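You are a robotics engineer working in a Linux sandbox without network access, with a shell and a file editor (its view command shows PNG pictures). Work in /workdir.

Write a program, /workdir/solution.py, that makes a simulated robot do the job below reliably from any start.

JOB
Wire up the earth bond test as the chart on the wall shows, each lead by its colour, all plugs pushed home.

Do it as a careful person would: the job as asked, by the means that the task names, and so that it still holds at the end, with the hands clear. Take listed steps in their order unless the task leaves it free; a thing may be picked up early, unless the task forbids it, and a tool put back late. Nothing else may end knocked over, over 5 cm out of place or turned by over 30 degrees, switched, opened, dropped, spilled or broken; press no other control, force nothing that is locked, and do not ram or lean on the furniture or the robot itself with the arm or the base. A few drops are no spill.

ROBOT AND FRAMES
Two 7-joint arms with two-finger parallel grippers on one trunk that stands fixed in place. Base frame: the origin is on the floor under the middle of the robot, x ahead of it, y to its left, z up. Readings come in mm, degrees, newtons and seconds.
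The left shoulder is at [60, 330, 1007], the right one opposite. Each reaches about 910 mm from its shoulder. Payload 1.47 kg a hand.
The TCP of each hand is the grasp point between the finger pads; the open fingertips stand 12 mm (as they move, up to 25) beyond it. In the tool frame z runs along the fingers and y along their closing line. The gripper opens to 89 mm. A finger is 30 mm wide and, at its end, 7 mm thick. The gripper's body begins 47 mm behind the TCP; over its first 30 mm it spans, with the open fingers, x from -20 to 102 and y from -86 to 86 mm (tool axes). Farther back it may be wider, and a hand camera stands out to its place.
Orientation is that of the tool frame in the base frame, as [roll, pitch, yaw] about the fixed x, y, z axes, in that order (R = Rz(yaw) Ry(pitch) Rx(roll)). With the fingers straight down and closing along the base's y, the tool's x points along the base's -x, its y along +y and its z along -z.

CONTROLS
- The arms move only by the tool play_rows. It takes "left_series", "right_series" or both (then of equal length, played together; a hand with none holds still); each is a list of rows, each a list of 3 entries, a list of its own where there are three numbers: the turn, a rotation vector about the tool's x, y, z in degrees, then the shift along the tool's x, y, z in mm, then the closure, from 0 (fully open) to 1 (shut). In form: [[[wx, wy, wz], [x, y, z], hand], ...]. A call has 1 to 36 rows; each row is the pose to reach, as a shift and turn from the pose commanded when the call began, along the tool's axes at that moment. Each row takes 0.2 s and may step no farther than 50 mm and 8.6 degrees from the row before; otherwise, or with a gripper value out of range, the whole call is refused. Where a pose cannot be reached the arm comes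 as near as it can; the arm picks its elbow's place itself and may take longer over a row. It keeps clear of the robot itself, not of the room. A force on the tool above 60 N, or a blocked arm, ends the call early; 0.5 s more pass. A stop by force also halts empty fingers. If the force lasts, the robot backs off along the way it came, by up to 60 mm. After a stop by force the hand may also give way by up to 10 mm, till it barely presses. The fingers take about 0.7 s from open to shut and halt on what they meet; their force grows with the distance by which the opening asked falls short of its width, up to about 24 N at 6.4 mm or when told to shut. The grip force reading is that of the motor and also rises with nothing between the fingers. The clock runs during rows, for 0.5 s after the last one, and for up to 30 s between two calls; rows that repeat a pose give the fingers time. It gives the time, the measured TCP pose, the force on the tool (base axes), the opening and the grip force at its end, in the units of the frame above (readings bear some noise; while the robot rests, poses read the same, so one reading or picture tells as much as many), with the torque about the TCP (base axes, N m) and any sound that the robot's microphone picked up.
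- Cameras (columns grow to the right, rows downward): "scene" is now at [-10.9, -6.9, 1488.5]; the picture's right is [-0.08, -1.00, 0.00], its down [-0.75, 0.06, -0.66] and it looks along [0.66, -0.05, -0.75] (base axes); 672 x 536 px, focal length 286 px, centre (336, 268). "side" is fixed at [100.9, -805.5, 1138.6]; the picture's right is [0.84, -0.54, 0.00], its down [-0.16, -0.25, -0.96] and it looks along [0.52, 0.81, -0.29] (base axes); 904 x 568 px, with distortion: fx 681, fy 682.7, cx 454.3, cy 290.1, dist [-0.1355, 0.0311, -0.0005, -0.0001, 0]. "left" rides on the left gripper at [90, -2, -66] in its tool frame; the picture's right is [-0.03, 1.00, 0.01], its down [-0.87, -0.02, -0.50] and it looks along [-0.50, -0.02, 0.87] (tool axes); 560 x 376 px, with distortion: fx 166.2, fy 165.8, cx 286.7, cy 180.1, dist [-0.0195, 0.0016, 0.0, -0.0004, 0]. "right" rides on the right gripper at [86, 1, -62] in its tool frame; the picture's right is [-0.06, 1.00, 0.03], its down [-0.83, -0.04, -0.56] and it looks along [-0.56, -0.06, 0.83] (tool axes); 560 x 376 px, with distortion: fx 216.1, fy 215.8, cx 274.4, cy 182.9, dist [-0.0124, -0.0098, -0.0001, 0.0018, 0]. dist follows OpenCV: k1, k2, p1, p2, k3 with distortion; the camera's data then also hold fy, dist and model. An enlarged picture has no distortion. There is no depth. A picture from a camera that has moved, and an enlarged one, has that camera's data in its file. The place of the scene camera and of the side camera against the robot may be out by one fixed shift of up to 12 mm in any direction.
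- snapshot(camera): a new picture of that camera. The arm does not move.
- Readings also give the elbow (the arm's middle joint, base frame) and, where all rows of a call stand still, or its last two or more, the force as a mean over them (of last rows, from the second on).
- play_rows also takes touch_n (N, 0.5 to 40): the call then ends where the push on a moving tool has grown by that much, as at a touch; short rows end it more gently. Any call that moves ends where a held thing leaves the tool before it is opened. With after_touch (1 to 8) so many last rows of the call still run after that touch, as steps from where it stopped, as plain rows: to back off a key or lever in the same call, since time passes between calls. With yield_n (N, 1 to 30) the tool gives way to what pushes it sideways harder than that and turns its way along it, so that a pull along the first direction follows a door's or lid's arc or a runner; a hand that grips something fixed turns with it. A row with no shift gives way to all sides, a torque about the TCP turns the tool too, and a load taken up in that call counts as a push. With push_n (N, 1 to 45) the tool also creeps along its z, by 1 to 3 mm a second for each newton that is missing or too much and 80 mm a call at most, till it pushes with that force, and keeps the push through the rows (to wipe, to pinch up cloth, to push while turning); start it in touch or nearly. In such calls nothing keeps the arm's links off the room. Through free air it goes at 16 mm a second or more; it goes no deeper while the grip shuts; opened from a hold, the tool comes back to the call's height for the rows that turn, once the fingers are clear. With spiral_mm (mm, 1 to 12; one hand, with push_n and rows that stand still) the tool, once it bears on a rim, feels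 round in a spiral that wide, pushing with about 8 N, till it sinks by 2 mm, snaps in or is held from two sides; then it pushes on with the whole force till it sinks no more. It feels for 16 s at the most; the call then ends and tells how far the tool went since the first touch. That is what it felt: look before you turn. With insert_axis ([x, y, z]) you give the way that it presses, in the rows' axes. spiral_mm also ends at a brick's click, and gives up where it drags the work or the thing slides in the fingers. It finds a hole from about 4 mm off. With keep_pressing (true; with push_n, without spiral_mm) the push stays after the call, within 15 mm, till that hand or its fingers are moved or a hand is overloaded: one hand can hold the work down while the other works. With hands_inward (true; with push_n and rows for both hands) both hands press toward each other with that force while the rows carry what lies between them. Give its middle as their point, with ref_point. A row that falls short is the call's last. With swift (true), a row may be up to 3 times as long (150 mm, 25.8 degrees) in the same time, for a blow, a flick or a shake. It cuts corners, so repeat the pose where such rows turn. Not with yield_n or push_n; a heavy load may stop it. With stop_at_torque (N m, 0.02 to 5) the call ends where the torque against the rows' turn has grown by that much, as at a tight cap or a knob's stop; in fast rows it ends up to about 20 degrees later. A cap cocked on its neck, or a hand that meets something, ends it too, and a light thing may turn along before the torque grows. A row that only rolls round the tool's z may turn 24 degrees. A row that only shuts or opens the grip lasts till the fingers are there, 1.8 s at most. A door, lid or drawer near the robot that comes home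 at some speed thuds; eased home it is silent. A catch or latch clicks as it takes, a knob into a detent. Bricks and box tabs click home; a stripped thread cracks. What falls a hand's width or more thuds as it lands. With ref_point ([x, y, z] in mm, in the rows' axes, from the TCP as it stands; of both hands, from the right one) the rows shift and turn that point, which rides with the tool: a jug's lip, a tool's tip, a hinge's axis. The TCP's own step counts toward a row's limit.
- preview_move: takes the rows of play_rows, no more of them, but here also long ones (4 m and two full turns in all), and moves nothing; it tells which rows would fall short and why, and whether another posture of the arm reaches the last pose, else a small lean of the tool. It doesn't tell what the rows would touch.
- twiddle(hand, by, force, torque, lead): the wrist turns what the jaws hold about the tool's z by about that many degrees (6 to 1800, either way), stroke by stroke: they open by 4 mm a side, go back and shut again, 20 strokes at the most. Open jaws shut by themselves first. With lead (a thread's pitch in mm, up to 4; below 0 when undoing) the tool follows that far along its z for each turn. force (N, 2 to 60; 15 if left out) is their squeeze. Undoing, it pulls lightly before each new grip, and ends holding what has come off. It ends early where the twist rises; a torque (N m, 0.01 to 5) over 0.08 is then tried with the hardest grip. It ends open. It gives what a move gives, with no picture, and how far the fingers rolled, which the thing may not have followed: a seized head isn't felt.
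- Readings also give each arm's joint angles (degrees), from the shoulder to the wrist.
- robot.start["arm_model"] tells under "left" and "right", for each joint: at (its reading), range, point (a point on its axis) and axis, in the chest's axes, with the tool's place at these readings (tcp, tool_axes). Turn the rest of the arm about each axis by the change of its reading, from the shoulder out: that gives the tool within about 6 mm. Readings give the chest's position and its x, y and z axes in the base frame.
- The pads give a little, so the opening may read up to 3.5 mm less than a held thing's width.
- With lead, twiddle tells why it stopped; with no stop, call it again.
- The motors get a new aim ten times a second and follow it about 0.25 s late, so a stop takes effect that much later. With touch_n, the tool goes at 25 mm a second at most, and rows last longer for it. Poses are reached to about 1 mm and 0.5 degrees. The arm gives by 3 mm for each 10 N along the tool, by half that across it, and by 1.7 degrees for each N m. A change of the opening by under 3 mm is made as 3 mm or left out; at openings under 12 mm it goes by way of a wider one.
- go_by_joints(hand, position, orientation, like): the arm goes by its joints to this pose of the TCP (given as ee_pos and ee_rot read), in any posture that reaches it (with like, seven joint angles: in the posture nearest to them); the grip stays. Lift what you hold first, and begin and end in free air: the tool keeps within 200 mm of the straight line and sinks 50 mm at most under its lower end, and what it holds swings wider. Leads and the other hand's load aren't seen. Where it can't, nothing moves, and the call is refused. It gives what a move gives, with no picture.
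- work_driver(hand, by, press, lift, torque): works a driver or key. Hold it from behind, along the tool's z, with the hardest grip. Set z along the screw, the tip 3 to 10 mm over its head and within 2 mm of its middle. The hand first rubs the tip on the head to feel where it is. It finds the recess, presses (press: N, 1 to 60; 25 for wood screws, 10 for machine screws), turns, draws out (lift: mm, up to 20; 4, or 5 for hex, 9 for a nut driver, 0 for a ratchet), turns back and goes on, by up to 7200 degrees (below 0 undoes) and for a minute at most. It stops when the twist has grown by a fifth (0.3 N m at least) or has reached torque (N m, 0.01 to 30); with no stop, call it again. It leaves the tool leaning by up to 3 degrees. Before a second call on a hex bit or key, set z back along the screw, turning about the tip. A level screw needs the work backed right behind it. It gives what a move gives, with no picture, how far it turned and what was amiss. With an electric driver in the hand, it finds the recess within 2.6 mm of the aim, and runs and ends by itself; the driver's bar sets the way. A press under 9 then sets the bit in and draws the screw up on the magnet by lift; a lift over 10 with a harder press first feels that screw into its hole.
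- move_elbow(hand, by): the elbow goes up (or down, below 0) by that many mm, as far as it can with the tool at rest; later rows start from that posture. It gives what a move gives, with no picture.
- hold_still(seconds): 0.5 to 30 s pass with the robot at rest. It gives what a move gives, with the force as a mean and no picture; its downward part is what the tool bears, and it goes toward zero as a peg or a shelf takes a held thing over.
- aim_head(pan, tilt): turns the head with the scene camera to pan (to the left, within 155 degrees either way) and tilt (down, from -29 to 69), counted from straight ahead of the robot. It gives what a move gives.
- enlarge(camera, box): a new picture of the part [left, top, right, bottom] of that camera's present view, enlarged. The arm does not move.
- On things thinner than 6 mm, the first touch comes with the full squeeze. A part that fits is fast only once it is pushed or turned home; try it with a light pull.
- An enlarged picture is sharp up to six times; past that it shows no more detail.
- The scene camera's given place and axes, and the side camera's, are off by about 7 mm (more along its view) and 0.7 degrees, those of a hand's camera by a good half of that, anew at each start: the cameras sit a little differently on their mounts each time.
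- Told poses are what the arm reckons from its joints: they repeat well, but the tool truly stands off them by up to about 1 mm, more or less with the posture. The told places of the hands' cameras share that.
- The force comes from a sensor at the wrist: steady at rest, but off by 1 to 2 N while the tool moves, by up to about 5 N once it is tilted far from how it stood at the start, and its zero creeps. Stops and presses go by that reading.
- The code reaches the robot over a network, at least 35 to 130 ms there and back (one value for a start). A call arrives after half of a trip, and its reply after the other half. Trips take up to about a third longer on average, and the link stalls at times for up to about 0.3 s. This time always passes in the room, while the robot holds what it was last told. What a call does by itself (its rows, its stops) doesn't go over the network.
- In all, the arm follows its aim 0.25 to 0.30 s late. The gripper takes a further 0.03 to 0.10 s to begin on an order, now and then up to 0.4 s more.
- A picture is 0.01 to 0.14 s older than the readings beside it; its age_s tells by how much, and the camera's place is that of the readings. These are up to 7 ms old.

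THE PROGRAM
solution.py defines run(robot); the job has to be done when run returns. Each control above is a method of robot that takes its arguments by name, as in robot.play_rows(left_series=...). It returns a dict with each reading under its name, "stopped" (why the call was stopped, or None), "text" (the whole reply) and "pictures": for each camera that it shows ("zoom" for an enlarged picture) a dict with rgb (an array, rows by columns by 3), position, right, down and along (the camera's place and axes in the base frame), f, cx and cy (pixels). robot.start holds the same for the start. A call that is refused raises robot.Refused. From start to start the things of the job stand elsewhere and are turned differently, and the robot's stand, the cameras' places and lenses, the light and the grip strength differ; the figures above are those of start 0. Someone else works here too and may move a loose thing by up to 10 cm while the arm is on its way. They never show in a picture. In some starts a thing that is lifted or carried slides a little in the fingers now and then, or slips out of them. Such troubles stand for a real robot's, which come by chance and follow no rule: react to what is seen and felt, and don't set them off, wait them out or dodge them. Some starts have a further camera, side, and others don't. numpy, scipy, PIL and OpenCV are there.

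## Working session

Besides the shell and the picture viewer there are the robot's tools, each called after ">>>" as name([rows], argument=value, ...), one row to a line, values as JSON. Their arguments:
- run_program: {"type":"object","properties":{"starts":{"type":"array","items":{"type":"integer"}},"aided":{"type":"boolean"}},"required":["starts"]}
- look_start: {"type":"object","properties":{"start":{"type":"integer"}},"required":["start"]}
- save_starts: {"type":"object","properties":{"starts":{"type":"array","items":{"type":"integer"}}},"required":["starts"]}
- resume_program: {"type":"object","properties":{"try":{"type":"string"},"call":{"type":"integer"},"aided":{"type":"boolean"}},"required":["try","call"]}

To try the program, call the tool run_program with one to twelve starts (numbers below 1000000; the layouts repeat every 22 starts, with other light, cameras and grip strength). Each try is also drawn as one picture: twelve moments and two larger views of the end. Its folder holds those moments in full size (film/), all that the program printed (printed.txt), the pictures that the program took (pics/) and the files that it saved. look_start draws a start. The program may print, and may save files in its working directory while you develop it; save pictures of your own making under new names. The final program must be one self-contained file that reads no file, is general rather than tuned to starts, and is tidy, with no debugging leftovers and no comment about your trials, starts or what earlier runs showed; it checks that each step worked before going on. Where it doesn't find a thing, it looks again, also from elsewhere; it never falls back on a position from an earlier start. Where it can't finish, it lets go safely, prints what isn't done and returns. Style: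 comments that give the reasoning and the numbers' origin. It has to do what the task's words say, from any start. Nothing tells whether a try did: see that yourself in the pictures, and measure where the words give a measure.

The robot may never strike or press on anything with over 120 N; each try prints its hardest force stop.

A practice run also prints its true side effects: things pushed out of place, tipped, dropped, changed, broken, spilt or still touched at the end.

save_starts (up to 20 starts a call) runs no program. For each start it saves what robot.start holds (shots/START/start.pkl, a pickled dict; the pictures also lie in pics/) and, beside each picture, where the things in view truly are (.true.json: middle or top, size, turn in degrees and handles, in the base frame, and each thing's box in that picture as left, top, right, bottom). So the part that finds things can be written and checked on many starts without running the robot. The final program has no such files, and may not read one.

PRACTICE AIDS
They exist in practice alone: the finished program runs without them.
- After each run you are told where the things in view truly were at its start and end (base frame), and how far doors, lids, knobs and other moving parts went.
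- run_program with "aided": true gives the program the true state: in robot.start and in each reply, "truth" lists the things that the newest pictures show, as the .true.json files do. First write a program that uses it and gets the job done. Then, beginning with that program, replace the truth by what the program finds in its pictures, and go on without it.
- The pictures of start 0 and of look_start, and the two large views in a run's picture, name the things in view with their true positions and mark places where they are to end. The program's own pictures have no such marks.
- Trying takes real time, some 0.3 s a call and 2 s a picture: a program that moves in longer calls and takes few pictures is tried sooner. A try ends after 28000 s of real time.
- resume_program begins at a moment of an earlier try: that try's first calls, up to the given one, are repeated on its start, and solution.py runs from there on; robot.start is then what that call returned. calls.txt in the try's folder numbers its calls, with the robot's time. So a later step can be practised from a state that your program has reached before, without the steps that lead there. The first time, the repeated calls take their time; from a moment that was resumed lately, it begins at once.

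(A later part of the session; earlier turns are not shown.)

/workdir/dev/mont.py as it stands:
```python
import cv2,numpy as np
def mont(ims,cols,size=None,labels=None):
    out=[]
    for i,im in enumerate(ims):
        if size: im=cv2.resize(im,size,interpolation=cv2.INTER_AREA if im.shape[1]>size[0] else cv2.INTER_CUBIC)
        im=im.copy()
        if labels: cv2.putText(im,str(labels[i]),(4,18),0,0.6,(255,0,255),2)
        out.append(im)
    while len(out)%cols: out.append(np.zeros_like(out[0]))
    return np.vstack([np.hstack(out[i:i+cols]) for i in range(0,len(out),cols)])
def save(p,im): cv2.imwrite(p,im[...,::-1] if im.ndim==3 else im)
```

```bash
cd /workdir && ls -la . src dev exp runs | head -120 && cat dev/build.sh && cat src/00_head.py src/05_constants.py src/10_geometry.py src/20_kinematics.py
```

```text
.:
total 72
drwxr-xr-x 11 agent agent  4096 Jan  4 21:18 .
drwxr-xr-x 22 root  root   4096 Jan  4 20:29 ..
drwxr-xr-x  2 agent agent  4096 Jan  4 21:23 __pycache__
drwxr-xr-x  2 agent agent  4096 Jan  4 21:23 dev
drwxr-xr-x  2 agent agent  4096 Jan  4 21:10 exp
drwxr-xr-x  2 agent agent  4096 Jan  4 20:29 pics
drwxr-xr-x 18 agent agent  4096 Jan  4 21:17 runs
drwxr-xr-x 42 agent agent  4096 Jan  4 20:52 shots
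-rw-r--r--  1 agent agent 27144 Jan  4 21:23 solution.py
drwxr-xr-x  2 agent agent  4096 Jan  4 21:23 src
drwxr-xr-x  3 agent agent  4096 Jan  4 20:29 start0
drwxr-xr-x  2 agent agent  4096 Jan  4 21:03 view

dev:
total 64
drwxr-xr-x  2 agent agent  4096 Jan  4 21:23 .
drwxr-xr-x 11 agent agent  4096 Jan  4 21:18 ..
-rwxr-xr-x  1 agent agent   174 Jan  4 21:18 build.sh
-rw-r--r--  1 agent agent  1896 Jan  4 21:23 lib.py
-rw-r--r--  1 agent agent   548 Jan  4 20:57 mont.py
-rw-r--r--  1 agent agent  2372 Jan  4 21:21 rows.pkl
-rw-r--r--  1 agent agent   510 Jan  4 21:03 show.py
-rw-r--r--  1 agent agent 27144 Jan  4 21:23 sol.py
-rw-r--r--  1 agent agent   870 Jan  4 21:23 t_map.py
-rw-r--r--  1 agent agent  1151 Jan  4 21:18 t_row.py

exp:
total 16
drwxr-xr-x  2 agent agent 4096 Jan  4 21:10 .
drwxr-xr-x 11 agent agent 4096 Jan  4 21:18 ..
-rw-r--r--  1 agent agent 2851 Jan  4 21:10 base.py
-rw-r--r--  1 agent agent 2049 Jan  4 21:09 vis.py

runs:
total 72
drwxr-xr-x 18 agent agent 4096 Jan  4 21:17 .
drwxr-xr-x 11 agent agent 4096 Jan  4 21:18 ..
drwxr-xr-x  4 agent agent 4096 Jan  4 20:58 003_start0
drwxr-xr-x  4 agent agent 4096 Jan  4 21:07 004_start0
drwxr-xr-x  4 agent agent 4096 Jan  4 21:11 005_start0
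drwxr-xr-x  4 agent agent 4096 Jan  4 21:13 006_start0
drwxr-xr-x  4 agent agent 4096 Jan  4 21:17 007_start1
drwxr-xr-x  4 agent agent 4096 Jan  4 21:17 007_start10
drwxr-xr-x  4 agent agent 4096 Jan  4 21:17 007_start12
drwxr-xr-x  4 agent agent 4096 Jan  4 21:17 007_start14
drwxr-xr-x  4 agent agent 4096 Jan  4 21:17 007_start16
drwxr-xr-x  4 agent agent 4096 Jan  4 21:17 007_start2
drwxr-xr-x  4 agent agent 4096 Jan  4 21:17 007_start20
drwxr-xr-x  4 agent agent 4096 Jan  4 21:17 007_start21
drwxr-xr-x  4 agent agent 4096 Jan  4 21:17 007_start3
drwxr-xr-x  4 agent agent 4096 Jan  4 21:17 007_start4
drwxr-xr-x  4 agent agent 4096 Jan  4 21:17 007_start5
drwxr-xr-x  4 agent agent 4096 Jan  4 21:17 007_start9

src:
total 56
drwxr-xr-x  2 agent agent 4096 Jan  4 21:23 .
drwxr-xr-x 11 agent agent 4096 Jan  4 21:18 ..
-rw-r--r--  1 agent agent  257 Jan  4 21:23 00_head.py
-rw-r--r--  1 agent agent 1469 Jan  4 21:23 05_constants.py
-rw-r--r--  1 agent agent 2094 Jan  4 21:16 10_geometry.py
-rw-r--r--  1 agent agent 4075 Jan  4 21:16 20_kinematics.py
-rw-r--r--  1 agent agent 2281 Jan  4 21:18 30_view.py
-rw-r--r--  1 agent agent 1146 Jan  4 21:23 35_colour.py
-rw-r--r--  1 agent agent 5700 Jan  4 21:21 40_sockets.py
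-rw-r--r--  1 agent agent 1444 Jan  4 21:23 45_chart.py
-rw-r--r--  1 agent agent 8678 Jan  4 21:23 50_map.py
#!/bin/bash
cd /workdir; cat src/*.py > dev/sol.py
if [ -n "$1" ]; then cat dev/sol.py $1 > solution.py; else cp dev/sol.py solution.py; fi
python3 -m py_compile solution.py
import functools
import itertools
from dataclasses import dataclass

import cv2
import numpy as np
from numpy.linalg import inv, norm
from scipy import ndimage
from scipy.optimize import least_squares, minimize
from scipy.spatial.transform import Rotation

COLOURS = ("green", "red", "black", "yellow", "blue")

# The eleven sockets lie in one level row. Offsets (mm, to the left of socket 3), the rings' radius
# and their colours were measured in hand-camera pictures; the row's place is found at each start.
SOCKET_NAMES = ("E", "+", "-", "1", "2", "3", "4", "5", "HI", "LO", "mA")
SOCKET_OFFSETS = np.array([245, 205, 165, 80, 40, 0, -40, -80, -165, -205, -245.0])
RING_RADIUS = 11.2
PANEL_RGB, WHITE_RGB = (62, 76, 80), (185, 188, 182)
RING_RGB = np.array([(50, 135, 70), (165, 55, 70), (52, 52, 52), *[WHITE_RGB] * 5,
                     (205, 160, 65), (55, 105, 165), WHITE_RGB])

# The furniture in the row's frame (x into the sockets, y to the left, z up, origin at socket 3), as
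# measured in rectified pictures. Boxes are given by two corners.
SOCKET_HEIGHT = 43
BENCH_FRONT, BENCH_SIDE, WALL = -305, 500, 200
INSTRUMENTS = ((0, -282, -SOCKET_HEIGHT), (115, 282, 47))
OBSTACLES = np.array([INSTRUMENTS,
                      ((30, -265, 0), (95, 265, 75)),             # knobs and the specimen on top
                      ((WALL, -900, -99), (400, 900, 900)),
                      ((-400, 520, -99), (WALL, 900, 130)),       # things on the neighbouring benches
                      ((-400, -900, -99), (WALL, -520, 130))], float)

# A plug's frame has its origin where the pin leaves the square body, and x along the pin (mm).
PIN, BODY, BOOT, PLUG_WIDTH = 14, 30, 10, 12
CABLE_WIDTH, CABLE_LENGTH = 4, 340


# ---------------------------------------------------------------- geometry

UP = np.array([0.0, 0.0, 1.0])


def turn(axis, degrees):
    """Rotation matrix about a unit axis."""
    return cv2.Rodrigues(np.radians(degrees) * np.asarray(axis, float))[0]


def turn_vector(matrix):
    """Rotation vector of a matrix, in degrees."""
    return Rotation.from_matrix(matrix).as_rotvec(degrees=True)


def turn_matrix(vector):
    """Matrix of a rotation vector in degrees."""
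    return cv2.Rodrigues(np.radians(np.asarray(vector, float)))[0]


def pose(position, rotation=np.eye(3)):
    result = np.eye(4)
    result[:3, :3], result[:3, 3] = rotation, position
    return result


def level_pose(position, yaw):
    return pose(position, turn(UP, yaw))


def shifted(frame, shift):
    """The frame moved along the base axes."""
    return pose(frame[:3, 3] + shift, frame[:3, :3])


def apply(frame, points):
    return np.asarray(points, float) @ frame[:3, :3].T + frame[:3, 3]


def within(frame, points):
    """Base points in the frame's own axes."""
    return (np.asarray(points, float) - frame[:3, 3]) @ frame[:3, :3]


def yaw_of(frame):
    return np.degrees(np.arctan2(frame[1, 0], frame[0, 0]))


def wrap(degrees):
    return (degrees + 180) % 360 - 180


def unit(vector):
    return vector / np.maximum(norm(vector, axis=-1, keepdims=True), 1e-9)


def grid(*axes):
    """All combinations of the given coordinates, one point a row."""
    return np.stack(np.meshgrid(*axes, indexing="ij"), -1).reshape(-1, len(axes)).astype(float)


def interpolate(start, goals, step, swing):
    """Poses from start through the goals, at most step mm and swing degrees apart."""
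    poses = []
    for goal in goals:
        spin = turn_vector(start[:3, :3].T @ goal[:3, :3])
        shift = goal[:3, 3] - start[:3, 3]
        count = int(np.ceil(max(1, norm(shift) / step, norm(spin) / swing)))
        poses += [pose(start[:3, 3] + shift * part, start[:3, :3] @ turn_matrix(spin * part))
                  for part in np.arange(1, count + 1) / count]
        start = goal
    return poses


# ---------------------------------------------------------------- the arms

class Kinematics:
    """One arm's joints, from the model that the robot gives.

    The wrist's roll has its dead zone just where the hand points along the forearm, which is the
    usual pose in this job. Swinging the elbow out turns the forearm and so moves that zone away.
    """

    SWIVELS = (25, 40, 55, 70, 10, -10, -30)     # elbow out from upright, in order of preference

    def __init__(self, start, side):
        model = start["arm_model"][side]
        chest = pose(start["chest position"], np.array(start["chest axes"]).T)
        self.zero = np.array(model["at"])
        self.low, self.high = np.array(model["range"]).T
        self.points = apply(chest, model["point"])
        self.axes = unit(np.array(model["axis"]) @ chest[:3, :3].T)
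        tool_axes = Rotation.from_matrix(np.array(model["tool_axes"]).T).as_matrix()
        self.tool = chest @ pose(model["tcp"], tool_axes)
        self.outward = 1 if side == "left" else -1

    def chain(self, joints):
        """Each joint's point and axis, and the tool's pose."""
        frame, points, axes = np.eye(4), [], []
        for point, axis, angle in zip(self.points, self.axes, joints - self.zero):
            points.append(apply(frame, point))
            axes.append(frame[:3, :3] @ axis)
            rotation = turn(axis, angle)
            frame = frame @ pose(point - rotation @ point, rotation)
        return np.array(points), np.array(axes), frame @ self.tool

    def solve(self, goal, swivel):
        """Joint angles for a tool pose and an elbow swivel (Newton's method), or None."""
        shoulder = self.points[0]
        reach = goal[:3, 3] - shoulder
        bearing = -self.outward * np.degrees(np.arctan2(reach[1], reach[0]))
        # The first guess picks the branch: upper arm forward, elbow up and out, wrist not flipped.
        out = np.sign(swivel)
        joints = np.array([bearing - 40 * out, 45, 45 * out, 100, -30 * out, 55, 0.0])
        _, axes, tool = self.chain(joints)
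        joints[6] = turn_vector(goal[:3, :3] @ tool[:3, :3].T) @ axes[6]
        for _ in range(25):
            points, axes, tool = self.chain(joints)
            line = unit(points[4] - shoulder)
            aside = self.outward * unit(np.cross(UP, line))
            elbow = points[3] - shoulder
            angle = np.arctan2(elbow @ aside, elbow @ unit(UP - line * line[2]))
            # Lengths are divided by the arm's scale of 300 mm so that they weigh like angles.
            error = np.r_[(goal[:3, 3] - tool[:3, 3]) / 300,
                          np.radians(turn_vector(goal[:3, :3] @ tool[:3, :3].T)),
                          np.radians(swivel) - angle]
            if norm(error[:6]) < 1e-3 and abs(error[6]) < 0.02:
                return wrap(joints)
            jacobian = np.vstack([np.cross(axes, tool[:3, 3] - points).T / 300, axes.T,
                                  np.r_[-self.outward * axes[:3] @ line, np.zeros(4)]])
            change = jacobian.T @ np.linalg.solve(jacobian @ jacobian.T + 1e-4 * np.eye(7), error)
            joints = joints + np.degrees(change) * min(1, 0.5 / np.abs(change).max())
            joints[3] = max(joints[3], 26)       # the elbow is straight at about 23 degrees
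        return None

    def posture(self, goal, roll=None):
        """Comfortable joint angles for a pose, or None.

        With roll, the wrist must be able to get there from that angle without crossing its dead zone.
        """
        for margin in (20, 6):
            for swivel in self.SWIVELS:
                joints = self.solve(goal, swivel)
                if joints is None:
                    if swivel == self.SWIVELS[0]:
                        return None
                    continue
                room = np.minimum(joints - self.low, self.high - joints)
                if (room.min() > 4 and room[6] > margin and joints[3] > 38
                        and (roll is None or abs(joints[6] - roll) < 150)):
                    return joints
        return None
```

```bash
cd /workdir && cat src/30_view.py src/35_colour.py src/40_sockets.py src/45_chart.py
```

```text
# ---------------------------------------------------------------- pictures

class View:
    """An undistorted picture with its camera.

    The correction is the camera's mounting error: a shift (mm) and a turn (degrees) in its own axes.
    """

    def __init__(self, picture, correction=np.zeros(6)):
        self.rgb = np.asarray(picture["rgb"], np.float32)
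        self.focal = picture["f"]
        self.centre = np.array([picture["cx"], picture["cy"]]) - 0.5     # as an array index
        self.size = np.array(self.rgb.shape[1::-1])
        self.told = pose(picture["position"],
                         np.column_stack([picture["right"], picture["down"], picture["along"]]))
        self.correct(correction)

    def correct(self, correction):
        self.frame = self.told @ pose(correction[:3], turn_matrix(correction[3:]))
        self.eye = self.frame[:3, 3]

    def project(self, points):
        local = within(self.frame, points)
        return local[..., :2] / np.maximum(local[..., 2:], 1) * self.focal + self.centre

    def shows(self, points, margin=0):
        pixels = self.project(points)
        return np.all((pixels >= margin) & (pixels <= self.size - 1 - margin), axis=-1)

    def pixel_size(self, point):
        """Millimetres a pixel at that point."""
        return within(self.frame, point)[2] / self.focal

    def at(self, pixels, image=None):
        """Values of the picture, or of an image made from it, at a 2-D array of pixels."""
        pixels = pixels.astype(np.float32)
        return cv2.remap(self.rgb if image is None else image, pixels[..., 0], pixels[..., 1],
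                         cv2.INTER_LINEAR, borderMode=cv2.BORDER_REPLICATE)

    def sample(self, points, image=None):
        return self.at(self.project(points), image)


def log_colour(rgb):
    """Differences of these don't change with a camera's gain or cast; the offset damps dark grain."""
    return np.log(np.asarray(rgb, np.float32) + 12)


def disc(diameter):
    size = int(round(diameter)) | 1
    return cv2.getStructuringElement(cv2.MORPH_ELLIPSE, (size, size))


def opened(mask, diameter):
    """The parts of a mask that are at least that many pixels thick."""
    return cv2.morphologyEx(mask.astype(np.uint8), cv2.MORPH_OPEN, disc(diameter)) > 0


def colour_masks(rgb, known, thickest):
    """How much each pixel looks like each of COLOURS, from 0 to 1, on a mostly neutral ground.

    The ground gives the white balance. Black is told from shadow by its brightness against the ground
    right beside it (a closing, wider than the thickest thing in pixels): black has about a third of
    that, a lead's shadow about two thirds.
    """
    ground = np.median(rgb[known], axis=0) + 1
    balanced = cv2.GaussianBlur((rgb / ground).astype(np.float32), (0, 0), 0.7)
    hue, _, value = cv2.split(cv2.cvtColor(balanced, cv2.COLOR_RGB2HSV))
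    vivid = np.clip(((value - balanced.min(axis=2)) / (value + 0.12) - 0.2) / 0.2, 0, 1)
    grey = balanced.mean(axis=2)
    beside = cv2.morphologyEx(grey, cv2.MORPH_CLOSE, disc(thickest))
    masks = {"black": np.clip((0.56 - grey / (beside + 1e-3)) / 0.16, 0, 1) * (1 - vivid)}
    for colour, middle, width in (("red", -5, 31), ("yellow", 51, 25), ("green", 130, 50), ("blue", 225, 40)):
        masks[colour] = vivid * (np.abs(wrap(hue - middle)) < width)
    return {colour: (mask * known).astype(np.float32) for colour, mask in masks.items()}


# ---------------------------------------------------------------- sockets and chart

def match_row(view, guess, reach, yaws, heights):
    """Search round a guess for the row's pattern of rings on a dark panel.

    Gives the share of the pattern that matched and the row's frame: x into the sockets, y along the row.
    """
    step = 2.5
    ahead = np.arange(-reach[0], reach[0] + 1, step)
    count = int(reach[1] / step)
    border = int((SOCKET_OFFSETS[0] + 25) / step)
    across = np.arange(-count - border, count + border + 1) * step
    contrasts = log_colour(RING_RGB) - log_colour(PANEL_RGB)
    best = (-np.inf, guess)
    for yaw, height in itertools.product(yaws, heights):
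        frame = guess @ level_pose([0, 0, height], yaw)
        points = apply(frame, grid(ahead, across, [0])).reshape(len(ahead), -1, 3)
        image, seen = log_colour(view.sample(points)), view.shows(points)
        score = 0
        for (offset, contrast), side in itertools.product(zip(SOCKET_OFFSETS, contrasts), (-1, 1)):
            # 5 mm from a socket's middle is on its ring, 20 mm is on the bare panel.
            ring, panel = (np.arange(2 * count + 1) + border + int((offset + side * d) / step)
                           for d in (5, 20))
            gain = norm(contrast) - norm(image[:, ring] - image[:, panel] - contrast, axis=-1)
            score = score + np.clip(gain, -0.2, 0.6) * seen[:, ring] * seen[:, panel]
        i, j = np.unravel_index(score.argmax(), score.shape)
        share = score[i, j] / (2 * 0.6 * len(SOCKET_OFFSETS))
        if share > best[0]:
            best = (share, frame @ pose([ahead[i], across[border + j], 0]))
    return best


def find_ring(view, socket, reach):
    """Pixel of the middle of the ring within reach mm of a socket's frame, or None if it's hidden.

    Each ring has a light rim, so whatever its colour, brightness falls outward at its edge.
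    """
    angles = np.linspace(0, 2 * np.pi, 48, endpoint=False)
    spokes = np.column_stack([np.zeros_like(angles), np.cos(angles), np.sin(angles)])
    if not view.shows(apply(socket, spokes * (RING_RADIUS + 2))).all():
        return None
    brightness = log_colour(view.rgb.max(axis=2))
    coarseness = max(1, view.pixel_size(socket[:3, 3]) / 0.5)
    shifts = np.arange(-reach, reach + 0.1, 0.5)
    middles = grid([0], shifts, shifts)
    inner, outer = (view.sample(apply(socket, middles[:, None] + spokes * (RING_RADIUS + d)), brightness)
                    for d in (-0.6 * coarseness, 1.2 * coarseness))
    middle = middles[np.clip(inner - outer, -0.3, 0.3).sum(axis=1).argmax()]

    radii = RING_RADIUS + np.arange(-2, 2.01, 0.1)
    profiles = view.sample(apply(socket, middle + spokes[:, None] * radii[:, None]), brightness)
    fall = -ndimage.gaussian_filter1d(np.exp(profiles), 2.5 * coarseness, axis=1, order=1) / 0.1
    edges, clear = radii[fall.argmax(axis=1)], fall.max(axis=1) > 0.08 * np.exp(profiles[:, -1])
    # The radius as a short Fourier series: its first terms are the shift of the middle, the second
    # let the ring look oval while the panel's depth is still uncertain.
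    terms = np.column_stack([np.cos(angles), np.sin(angles), np.ones_like(angles),
                             np.cos(2 * angles), np.sin(2 * angles)])
    good = clear
    for tolerance in (1.0, 0.6, 0.4):
        fit = np.linalg.lstsq(terms[good], edges[good], rcond=None)[0]
        good = clear & (np.abs(terms @ fit - edges) < tolerance * coarseness)
    if good.mean() < 0.85 or abs(fit[2] - RING_RADIUS) > 1.3:
        return None
    return view.project(apply(socket, middle + [0, fit[0], fit[1]]))


class Survey:
    """The sockets and one camera's mounting error, fitted together to all rings that it has seen.

    Each hand has its own, so that its arm's small errors are the same in looking as in plugging.
    """

    def __init__(self, row):
        self.row = row
        self.correction = np.zeros(6)
        self.deviations = np.zeros((len(SOCKET_OFFSETS), 3))
        self.sightings = []

    def socket(self, index):
        return self.row @ pose(self.deviations[index] + [0, SOCKET_OFFSETS[index], 0])

    def add(self, view, reach):
        """Note the rings in a view and give their number."""
        rings = {i: find_ring(view, self.socket(i), reach) for i in range(len(SOCKET_OFFSETS))}
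        rings = {i: pixel for i, pixel in rings.items() if pixel is not None}
        if rings:
            self.sightings.append((view, list(rings), np.array(list(rings.values()))))
        return len(rings)

    def misses(self):
        """How far each ring was seen from where it is reckoned to be, in mm."""
        misses = []
        for view, indices, pixels in self.sightings:
            view.correct(self.correction)
            places = np.array([self.socket(i)[:3, 3] for i in indices])
            misses.append((view.project(places) - pixels) * within(view.frame, places)[:, 2:] / view.focal)
        return np.vstack(misses)

    def adjust(self, mount=(4, 0.4), row=(100, 20)):
        """Least squares; mount and row say how far each may plausibly be off (mm, degrees)."""
        prior = np.r_[self.row[:3, 3], yaw_of(self.row), np.zeros(6 + self.deviations.size)]
        spread = np.r_[[row[0]] * 3, row[1], np.repeat(mount, 3), np.full(self.deviations.size, 0.4)]

        def residuals(steps):
            values = prior + steps * spread
            self.row = level_pose(values[:3], values[3])
            self.correction, self.deviations = values[4:10], values[10:].reshape(-1, 3)
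            return np.r_[self.misses().ravel() / 0.2, steps]

        residuals(least_squares(residuals, np.zeros(len(prior)), loss="soft_l1", f_scale=2).x)


def read_chart(view, row):
    """The two sockets of each colour from the dots on the chart, or None.

    The chart draws the sockets in one line, spaced like the real ones, each in its lead's colour.
    """
    across, heights = np.arange(330, -330, -1.0), np.arange(330, 60, -1.0)
    points = apply(row, grid([WALL], across, heights)).reshape(len(across), -1, 3)
    seen = view.shows(points)
    if seen.mean() < 0.5:
        return None
    dots = []
    for colour, mask in colour_masks(view.sample(points), seen, 35).items():
        # The dots are some 18 mm wide; lines and letters are under 9.
        _, _, boxes, middles = cv2.connectedComponentsWithStats(opened(mask > 0.5, 11).astype(np.uint8))
        dots += [(middle[1], middle[0], colour) for box, middle in zip(boxes[1:], middles[1:])
                 if max(box[2:4]) < 30]
    level = np.median([dot[1] for dot in dots]) if dots else 0
    dots = sorted(dot for dot in dots if abs(dot[1] - level) < 12)
    if sorted(dot[2] for dot in dots) != sorted(2 * COLOURS):
        return None
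    places = np.array([dot[0] for dot in dots])
    for used in itertools.combinations(range(len(SOCKET_OFFSETS)), len(dots)):
        offsets = SOCKET_OFFSETS[list(used)]
        if np.abs(np.polyval(np.polyfit(offsets, places, 1), offsets) - places).max() < 6:
            return {colour: [i for i, dot in zip(used, dots) if dot[2] == colour] for colour in COLOURS}
    return None
```

```bash
cd /workdir && cat src/50_map.py dev/lib.py dev/t_map.py exp/base.py
```

```text
# ---------------------------------------------------------------- plugs and leads on the bench

def round_section(x, radius):
    angles = np.linspace(0, 2 * np.pi, 12, endpoint=False)
    return np.column_stack([np.full(12, x), radius * np.cos(angles), radius * np.sin(angles)])


# The coloured parts of a plug as convex point sets: the body with its edges rounded by about a
# millimetre, the tapered boot, and the first bit of cable. The last two tell back from front.
PLUG_PARTS = (np.vstack([grid([-BODY + cut[0], -cut[0]], [cut[1] - 6, 6 - cut[1]], [cut[2] - 6, 6 - cut[2]])
                         for cut in 1 - np.eye(3)]),
              np.vstack([round_section(-BODY, 4.5), round_section(-BODY - BOOT, 3)]),
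              np.vstack([round_section(-BODY - BOOT - x, CABLE_WIDTH / 2) for x in (0, 8)]))


@dataclass(eq=False)
class Plug:
    colour: str
    frame: np.ndarray
    quality: float          # share of its outline that is filled with its colour, less the bare share
    course: np.ndarray      # points along the plug and its cable, COURSE_STEP apart from the origin on


COURSE_STEP = 5


class BenchMap:
    """Pictures from one place, redrawn as seen from above at the height of a lying plug's axis."""

    def __init__(self, views, row, low, high, step, seated=(), hand=None):
        """low and high are corners in the row's frame; seated plugs and the hand's points are left out."""
        self.frame = row @ pose([*low, PLUG_WIDTH / 2 - SOCKET_HEIGHT])
        self.step, self.eye = step, views[0].eye
        xs, ys = (np.arange(a, b, step) for a, b in zip(low, high))
        self.shape = (len(xs), len(ys))
        points = apply(self.frame, grid(xs - low[0], ys - low[1], [0])).reshape(*self.shape, 3)
        on_bench = ((xs > BENCH_FRONT + 3) & (xs < WALL - 20))[:, None] & (np.abs(ys) < BENCH_SIDE - 5)
        hiding = [apply(row, grid(*np.transpose(INSTRUMENTS) + [-1.5, 1.5]))]
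        in_sight = on_bench & ~self.outline(hiding)

        self.known = np.zeros(self.shape, bool)
        self.masks = {colour: np.zeros(self.shape, np.float32) for colour in COLOURS}
        for view in views:
            seen = in_sight & view.shows(points)
            if hand is not None:
                seen &= view.project(points)[..., 1] < view.project(hand)[:, 1].min() - 5
            if seen.any():
                for colour, mask in colour_masks(view.sample(points), seen, 36 / step).items():
                    self.masks[colour][~self.known] = mask[~self.known]
                self.known |= seen
        self.seated = self.outline([apply(socket, grid([-BODY - BOOT, 0], [-9, 9], [-9, 9]))
                                    for socket in seated])

    def cells(self, points):
        """Where points appear in the map, as (row, column): a raised one shifts away from the camera."""
        local, eye = within(self.frame, points), within(self.frame, self.eye)
        return (eye[:2] + (local - eye)[..., :2] * eye[2] / (eye[2] - local[..., 2:])) / self.step

    def place(self, cell):
        return apply(self.frame, [cell[0] * self.step, cell[1] * self.step, 0])

    def read(self, image, points):
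        return ndimage.map_coordinates(image.astype(np.float32, copy=False),
                                       np.moveaxis(self.cells(points), -1, 0), order=1)

    def outline(self, solids, shape=None, origin=0):
        """The cells that convex solids cover, in the map or in a window of it."""
        image = np.zeros(shape or self.shape, np.uint8)
        for solid in solids:
            corners = np.round((self.cells(solid) - origin)[:, ::-1] * 16).astype(np.int32)
            cv2.fillConvexPoly(image, cv2.convexHull(corners), 1, shift=4)
        return image > 0

    def others(self, colour):
        return np.max([mask for name, mask in self.masks.items() if name != colour], axis=0)

    def evidence(self, colour):
        """1 on this colour, -1 on bare bench, about 0 where it could be hidden."""
        own = self.masks[colour]
        return ((2 * own - 1 + 0.8 * np.minimum(self.others(colour), 1 - own)) * self.known).astype(np.float32)

    def plugs(self, colour):
        """The loose plugs of a colour, the clearest first."""
        evidence = self.evidence(colour)
        thick = opened((self.masks[colour] > 0.4) & ~self.seated, 7 / self.step)
        # A cable across a plug cuts it in two; the dilation joins the halves.
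        blobs, count = ndimage.label(cv2.dilate(thick.astype(np.uint8), disc(9 / self.step)))
        found = []
        for label in range(1, count + 1):
            cells = np.argwhere((blobs == label) & thick)
            if len(cells) * self.step ** 2 > 0.4 * BODY * PLUG_WIDTH:
                found += self.fit_plugs(evidence * ~self.seated, cells)
        return [Plug(colour, frame, quality, self.trace(evidence, frame))
                for quality, frame in sorted(found, key=lambda fit: -fit[0]) if quality > 0.35]

    def fit_plugs(self, evidence, cells):
        """Explain a blob by one plug, or by two that touch. Gives (quality, frame) for each."""
        half = int(40 / self.step)
        low = np.maximum(cells.min(axis=0) - half, 0)
        high = cells.max(axis=0) + half
        window = evidence[low[0]:high[0], low[1]:high[1]]
        middle = cells.mean(axis=0)
        allowed = np.zeros(window.shape, np.uint8)
        allowed[tuple((cells - low).T)] = 1
        allowed = cv2.dilate(allowed, disc(7 / self.step))

        def frame_at(cell, yaw):
            return level_pose(self.place(cell), yaw) @ pose([BODY / 2, 0, 0])

        def covered(frame, shape=window.shape, origin=low):
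            return self.outline([apply(frame, part) for part in PLUG_PARTS], shape, origin)

        @functools.cache
        def template(yaw):
            image = covered(frame_at(middle, yaw), (2 * half + 1,) * 2, middle - half).astype(np.float32)
            return cv2.GaussianBlur(image / image.sum(), (0, 0), 1)

        def best_at(image, yaw):
            score = cv2.filter2D(image, -1, template(yaw), borderType=cv2.BORDER_CONSTANT) * allowed
            cell = np.unravel_index(score.argmax(), score.shape)
            return score[cell], yaw, frame_at(low + cell, yaw)

        def best(image, yaws=range(0, 360, 10)):
            return max((best_at(image, yaw) for yaw in yaws), key=lambda fit: fit[0])

        def refined(image, fit):
            return best(image, range(fit[1] - 8, fit[1] + 9, 2))

        def without(fit):
            return np.where(covered(fit[2]), np.minimum(window, 0), window)

        fits = [refined(window, best(window))]
        if best(without(fits[0]))[0] > 0.3:
            pairs = []
            for first in sorted((best_at(window, yaw) for yaw in range(0, 360, 20)), key=lambda fit: -fit[0])[:8]:
                second = best(without(first))
                for _ in range(2):
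                    first = refined(without(second), first)
                    second = refined(without(first), second)
                pairs.append((window[covered(first[2]) | covered(second[2])].sum(), [first, second]))
            pair = max(pairs, key=lambda pair: pair[0])[1]
            if min(fit[0] for fit in pair) > 0.45:
                fits = pair
        return [(window[covered(frame)].mean(), frame) for _, _, frame in fits]

    def trace(self, evidence, frame):
        """Follow the cable back from a plug by a beam search that favours its colour and gentle bends."""
        straight = apply(frame, grid(-np.arange(0, BODY + BOOT + 1, COURSE_STEP), [0], [0]))
        paths, scores = straight[None], np.zeros(1)
        headings = np.array([np.radians(yaw_of(frame) + 180)])
        bends = np.radians(np.arange(-24, 25, 6))
        ridge = cv2.GaussianBlur(evidence, (0, 0), 1 / self.step)
        for index in range(26):
            parents = np.repeat(np.arange(len(paths)), len(bends))
            bend = np.tile(bends, len(paths))
            headings = headings[parents] + bend
            # Over its first 40 mm the cable sinks from the plug's axis to the bench.
            ends = paths[parents, -1] + COURSE_STEP * np.column_stack(
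                [np.cos(headings), np.sin(headings), np.full(len(bend), -0.1 * (index < 8))])
            scores = scores[parents] + self.read(ridge, ends) - 3 * bend ** 2
            keep = np.argsort(-scores)[:80]
            paths = np.concatenate([paths[parents[keep]], ends[keep, None]], axis=1)
            headings, scores = headings[keep], scores[keep]
        lost = self.read(ridge, paths[0]) < -0.5
        lost[:len(straight)] = False
        twice = np.flatnonzero(lost[:-1] & lost[1:])
        return paths[0][:twice[0]] if len(twice) else paths[0]


import json,cv2,pickle,numpy as np,sys,glob
sys.path.insert(0,'/workdir/dev')
from mont import *
np.set_printoptions(precision=2,suppress=True,linewidth=180)
def load(p):
    p=p[:-4] if p.endswith('.png') else p
    d=json.load(open(p+'.json'))
    for k in ('position','right','down','along','dist'):
        if k in d: d[k]=np.array(d[k],float)
    d['rgb']=cv2.imread(p+'.png')[...,::-1].copy()
    return d
def ray(p,u,v):
    d=p['right']*(u-p['cx'])/p['f']+p['down']*(v-p['cy'])/p.get('fy',p['f'])+p['along']
    return d/np.linalg.norm(d)
def tri(obs):
    A=np.zeros((3,3));b=np.zeros(3)
    for o,d in obs:
        M=np.eye(3)-np.outer(d,d);A+=M;b+=M@o
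    x=np.linalg.solve(A,b)
    return x,[np.linalg.norm(np.cross(x-o,d)) for o,d in obs]
def true_plugs(things):
    out=[]
    for t in things:
        if 'plug' in t['name']:
            a=np.radians(t['yaw']+90);out.append((t['name'].split()[0],np.array(t['centre'])+13*np.array([np.cos(a),np.sin(a),0]),t['yaw']+90))
    return out
def start_truth(s):
    th={}
    for f in glob.glob(f'/workdir/shots/{s}/pics/*.true.json'):
        for t in json.load(open(f))['things']: th[(t['name'],tuple(t['centre']))]=t
    return true_plugs(th.values())
CC={'green':(0,170,0),'red':(255,0,0),'black':(0,0,0),'yellow':(240,200,0),'blue':(0,80,255)}
def draw_map(m,plugs=()):
    from sol import apply,PLUG_PARTS
    im=np.where(m.known[...,None],235,170)*np.ones(3)
    for c,k in m.masks.items(): im=im*(1-k[...,None])+k[...,None]*np.array(CC[c])
    im=im.astype(np.uint8).copy()
    for p in plugs:
        for part in PLUG_PARTS[:2]:
            cv2.polylines(im,[cv2.convexHull(np.round(m.cells(apply(p.frame,part))[:,::-1]).astype(np.int32))],True,(255,0,255),1)
        cv2.polylines(im,[np.round(m.cells(np.vstack([apply(p.frame,[14,0,0]),p.course]))[:,::-1]).astype(np.int32)],False,(0,255,255),1)
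    return im[::-1,::-1].copy()
from lib import *
from sol import *
import time
rows=pickle.load(open('/workdir/dev/rows.pkl','rb'));ims=[]
for d,row in rows.items():
    fs=sorted(glob.glob(d+'/pics/*.png'))[-4:];t=time.time()
    ch=read_chart(View(load(fs[3])),row)
    m=BenchMap([View(load(f)) for f in fs[1:3]],row,(-320,-510),(150,510),1)
    T=start_truth(int(d.split('start')[1]));o='';al=[]
    for c in COLOURS:
        for p in m.plugs(c):
            al.append(p)
            _,q,y=min((x for x in T if x[0]==c),key=lambda x:norm(x[1]-p.frame[:3,3]))
            o+=f" {c[:3]} {p.quality:.2f}/{norm((p.frame[:3,3]-q)[:2]):.0f}/{wrap(yaw_of(p.frame)-y):.0f}"
    print(d[-7:],ch=={'green':[0,3],'red':[1,5],'black':[2,6],'yellow':[4,8],'blue':[7,9]},round(time.time()-t,1),o)
    ims.append(draw_map(m,al)[50:])
save('/workdir/view/a.png',mont([ims[i] for i in (0,1,4,6,7,8)],2,(900,370)))
import numpy as np, pickle
from scipy.spatial.transform import Rotation
np.set_printoptions(precision=2,suppress=True,linewidth=200)
def pose(p,R):
    T=np.eye(4);T[:3,:3]=R;T[:3,3]=p;return T
def rot(ax,deg): return Rotation.from_euler(ax,deg,degrees=True).as_matrix()
DOWN=np.diag([-1.,1,-1])
def hand_pose(p,yaw=0,lean=0,roll=0):
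    return pose(p,rot('z',yaw)@rot('x',roll)@rot('y',-lean)@DOWN)
class Arm:
    def __init__(s,robot,side):
        s.robot=robot;s.side=side;s.read(robot.start);s.cmd=s.T.copy();s.closure=1-s.gap/89 if s.r[side+'_grasp_force']<5 else 1.0
    def read(s,r):
        s.r=r;h=s.side
        s.T=pose(r[h+'_ee_pos'],Rotation.from_euler('xyz',r[h+'_ee_rot'],degrees=True).as_matrix())
        s.gap=r[h+'_finger_gap'];s.F=np.array(r[h+'_force']);s.q=np.array(r[h+'_joint angles'])
    def show(s,tag=''):
        r=s.r
        e=np.linalg.inv(s.cmd)@s.T
        extra=[l for l in r['text'].split('\n') if not l.startswith(('left_','right_','chest','head','time')) and 'joints allow' not in l]
        print(tag,s.side[0],'t',r['time'],s.T[:3,3],'err',s.T[:3,3]-s.cmd[:3,3],Rotation.from_matrix(e[:3,:3]).as_rotvec(degrees=True),'F',s.F,'gap',s.gap,r[s.side+'_grasp_force'],'q',s.q.round(0),[x[:260] for x in extra])
    def move(s,*Ts,gap=None,step=40,turn=7.5,rest=0,tag='',**kw):
        if gap is not None: s.closure=float(np.clip(1-gap/89,0,1))
        seq=[];A=s.cmd
        for B in Ts:
            w=Rotation.from_matrix(A[:3,:3].T@B[:3,:3]).as_rotvec();d=B[:3,3]-A[:3,3]
            n=int(max(1,np.ceil(np.linalg.norm(d)/step),np.ceil(np.degrees(np.linalg.norm(w))/turn)))
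            seq+=[pose(A[:3,3]+d*k/n,A[:3,:3]@Rotation.from_rotvec(w*k/n).as_matrix()) for k in range(1,n+1)]
            A=B
        seq+=[A]*(rest if seq else max(rest,1))
        while seq:
            part,seq=seq[:36],seq[36:]
            rows=[]
            for T in part:
                e=np.linalg.inv(s.cmd)@T
                rows.append([Rotation.from_matrix(e[:3,:3]).as_rotvec(degrees=True).tolist(),e[:3,3].tolist(),s.closure])
            s.read(s.robot.play_rows(**{s.side+'_series':rows},**kw))
            s.cmd=part[-1].copy();s.show(tag)
            if s.r['stopped'] or 'push_n' in kw: s.cmd=s.T.copy();break
def shifted(T,d):
    T=T.copy();T[:3,3]+=d;return T
def grip_pose(sh,yaw,lean=8,back=20.5):
    a=np.radians(lean)
    return hand_pose(np.array(sh)+rot('z',yaw)@[-back-25.2*np.sin(a),0,-5.3+25.2*np.cos(a)+15*np.sin(a)],yaw,lean)
def zoom(robot,cam,P,half):
    p=robot.start['pictures'][cam];d=np.array(P)-p['position'];z=d@p['along']
    u=p['cx']+p['f']*d@p['right']/z;v=p['cy']+p['f']*d@p['down']/z;h=half*p['f']/z
    return robot.enlarge(camera=cam,box=[int(u-h),int(v-h*.63),int(u+h),int(v+h*.63)])
def plugs(r,c): return [(t['centre'],t['yaw'],t['tilt']) for t in r['truth'] if t['name']==c+' plug']
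```

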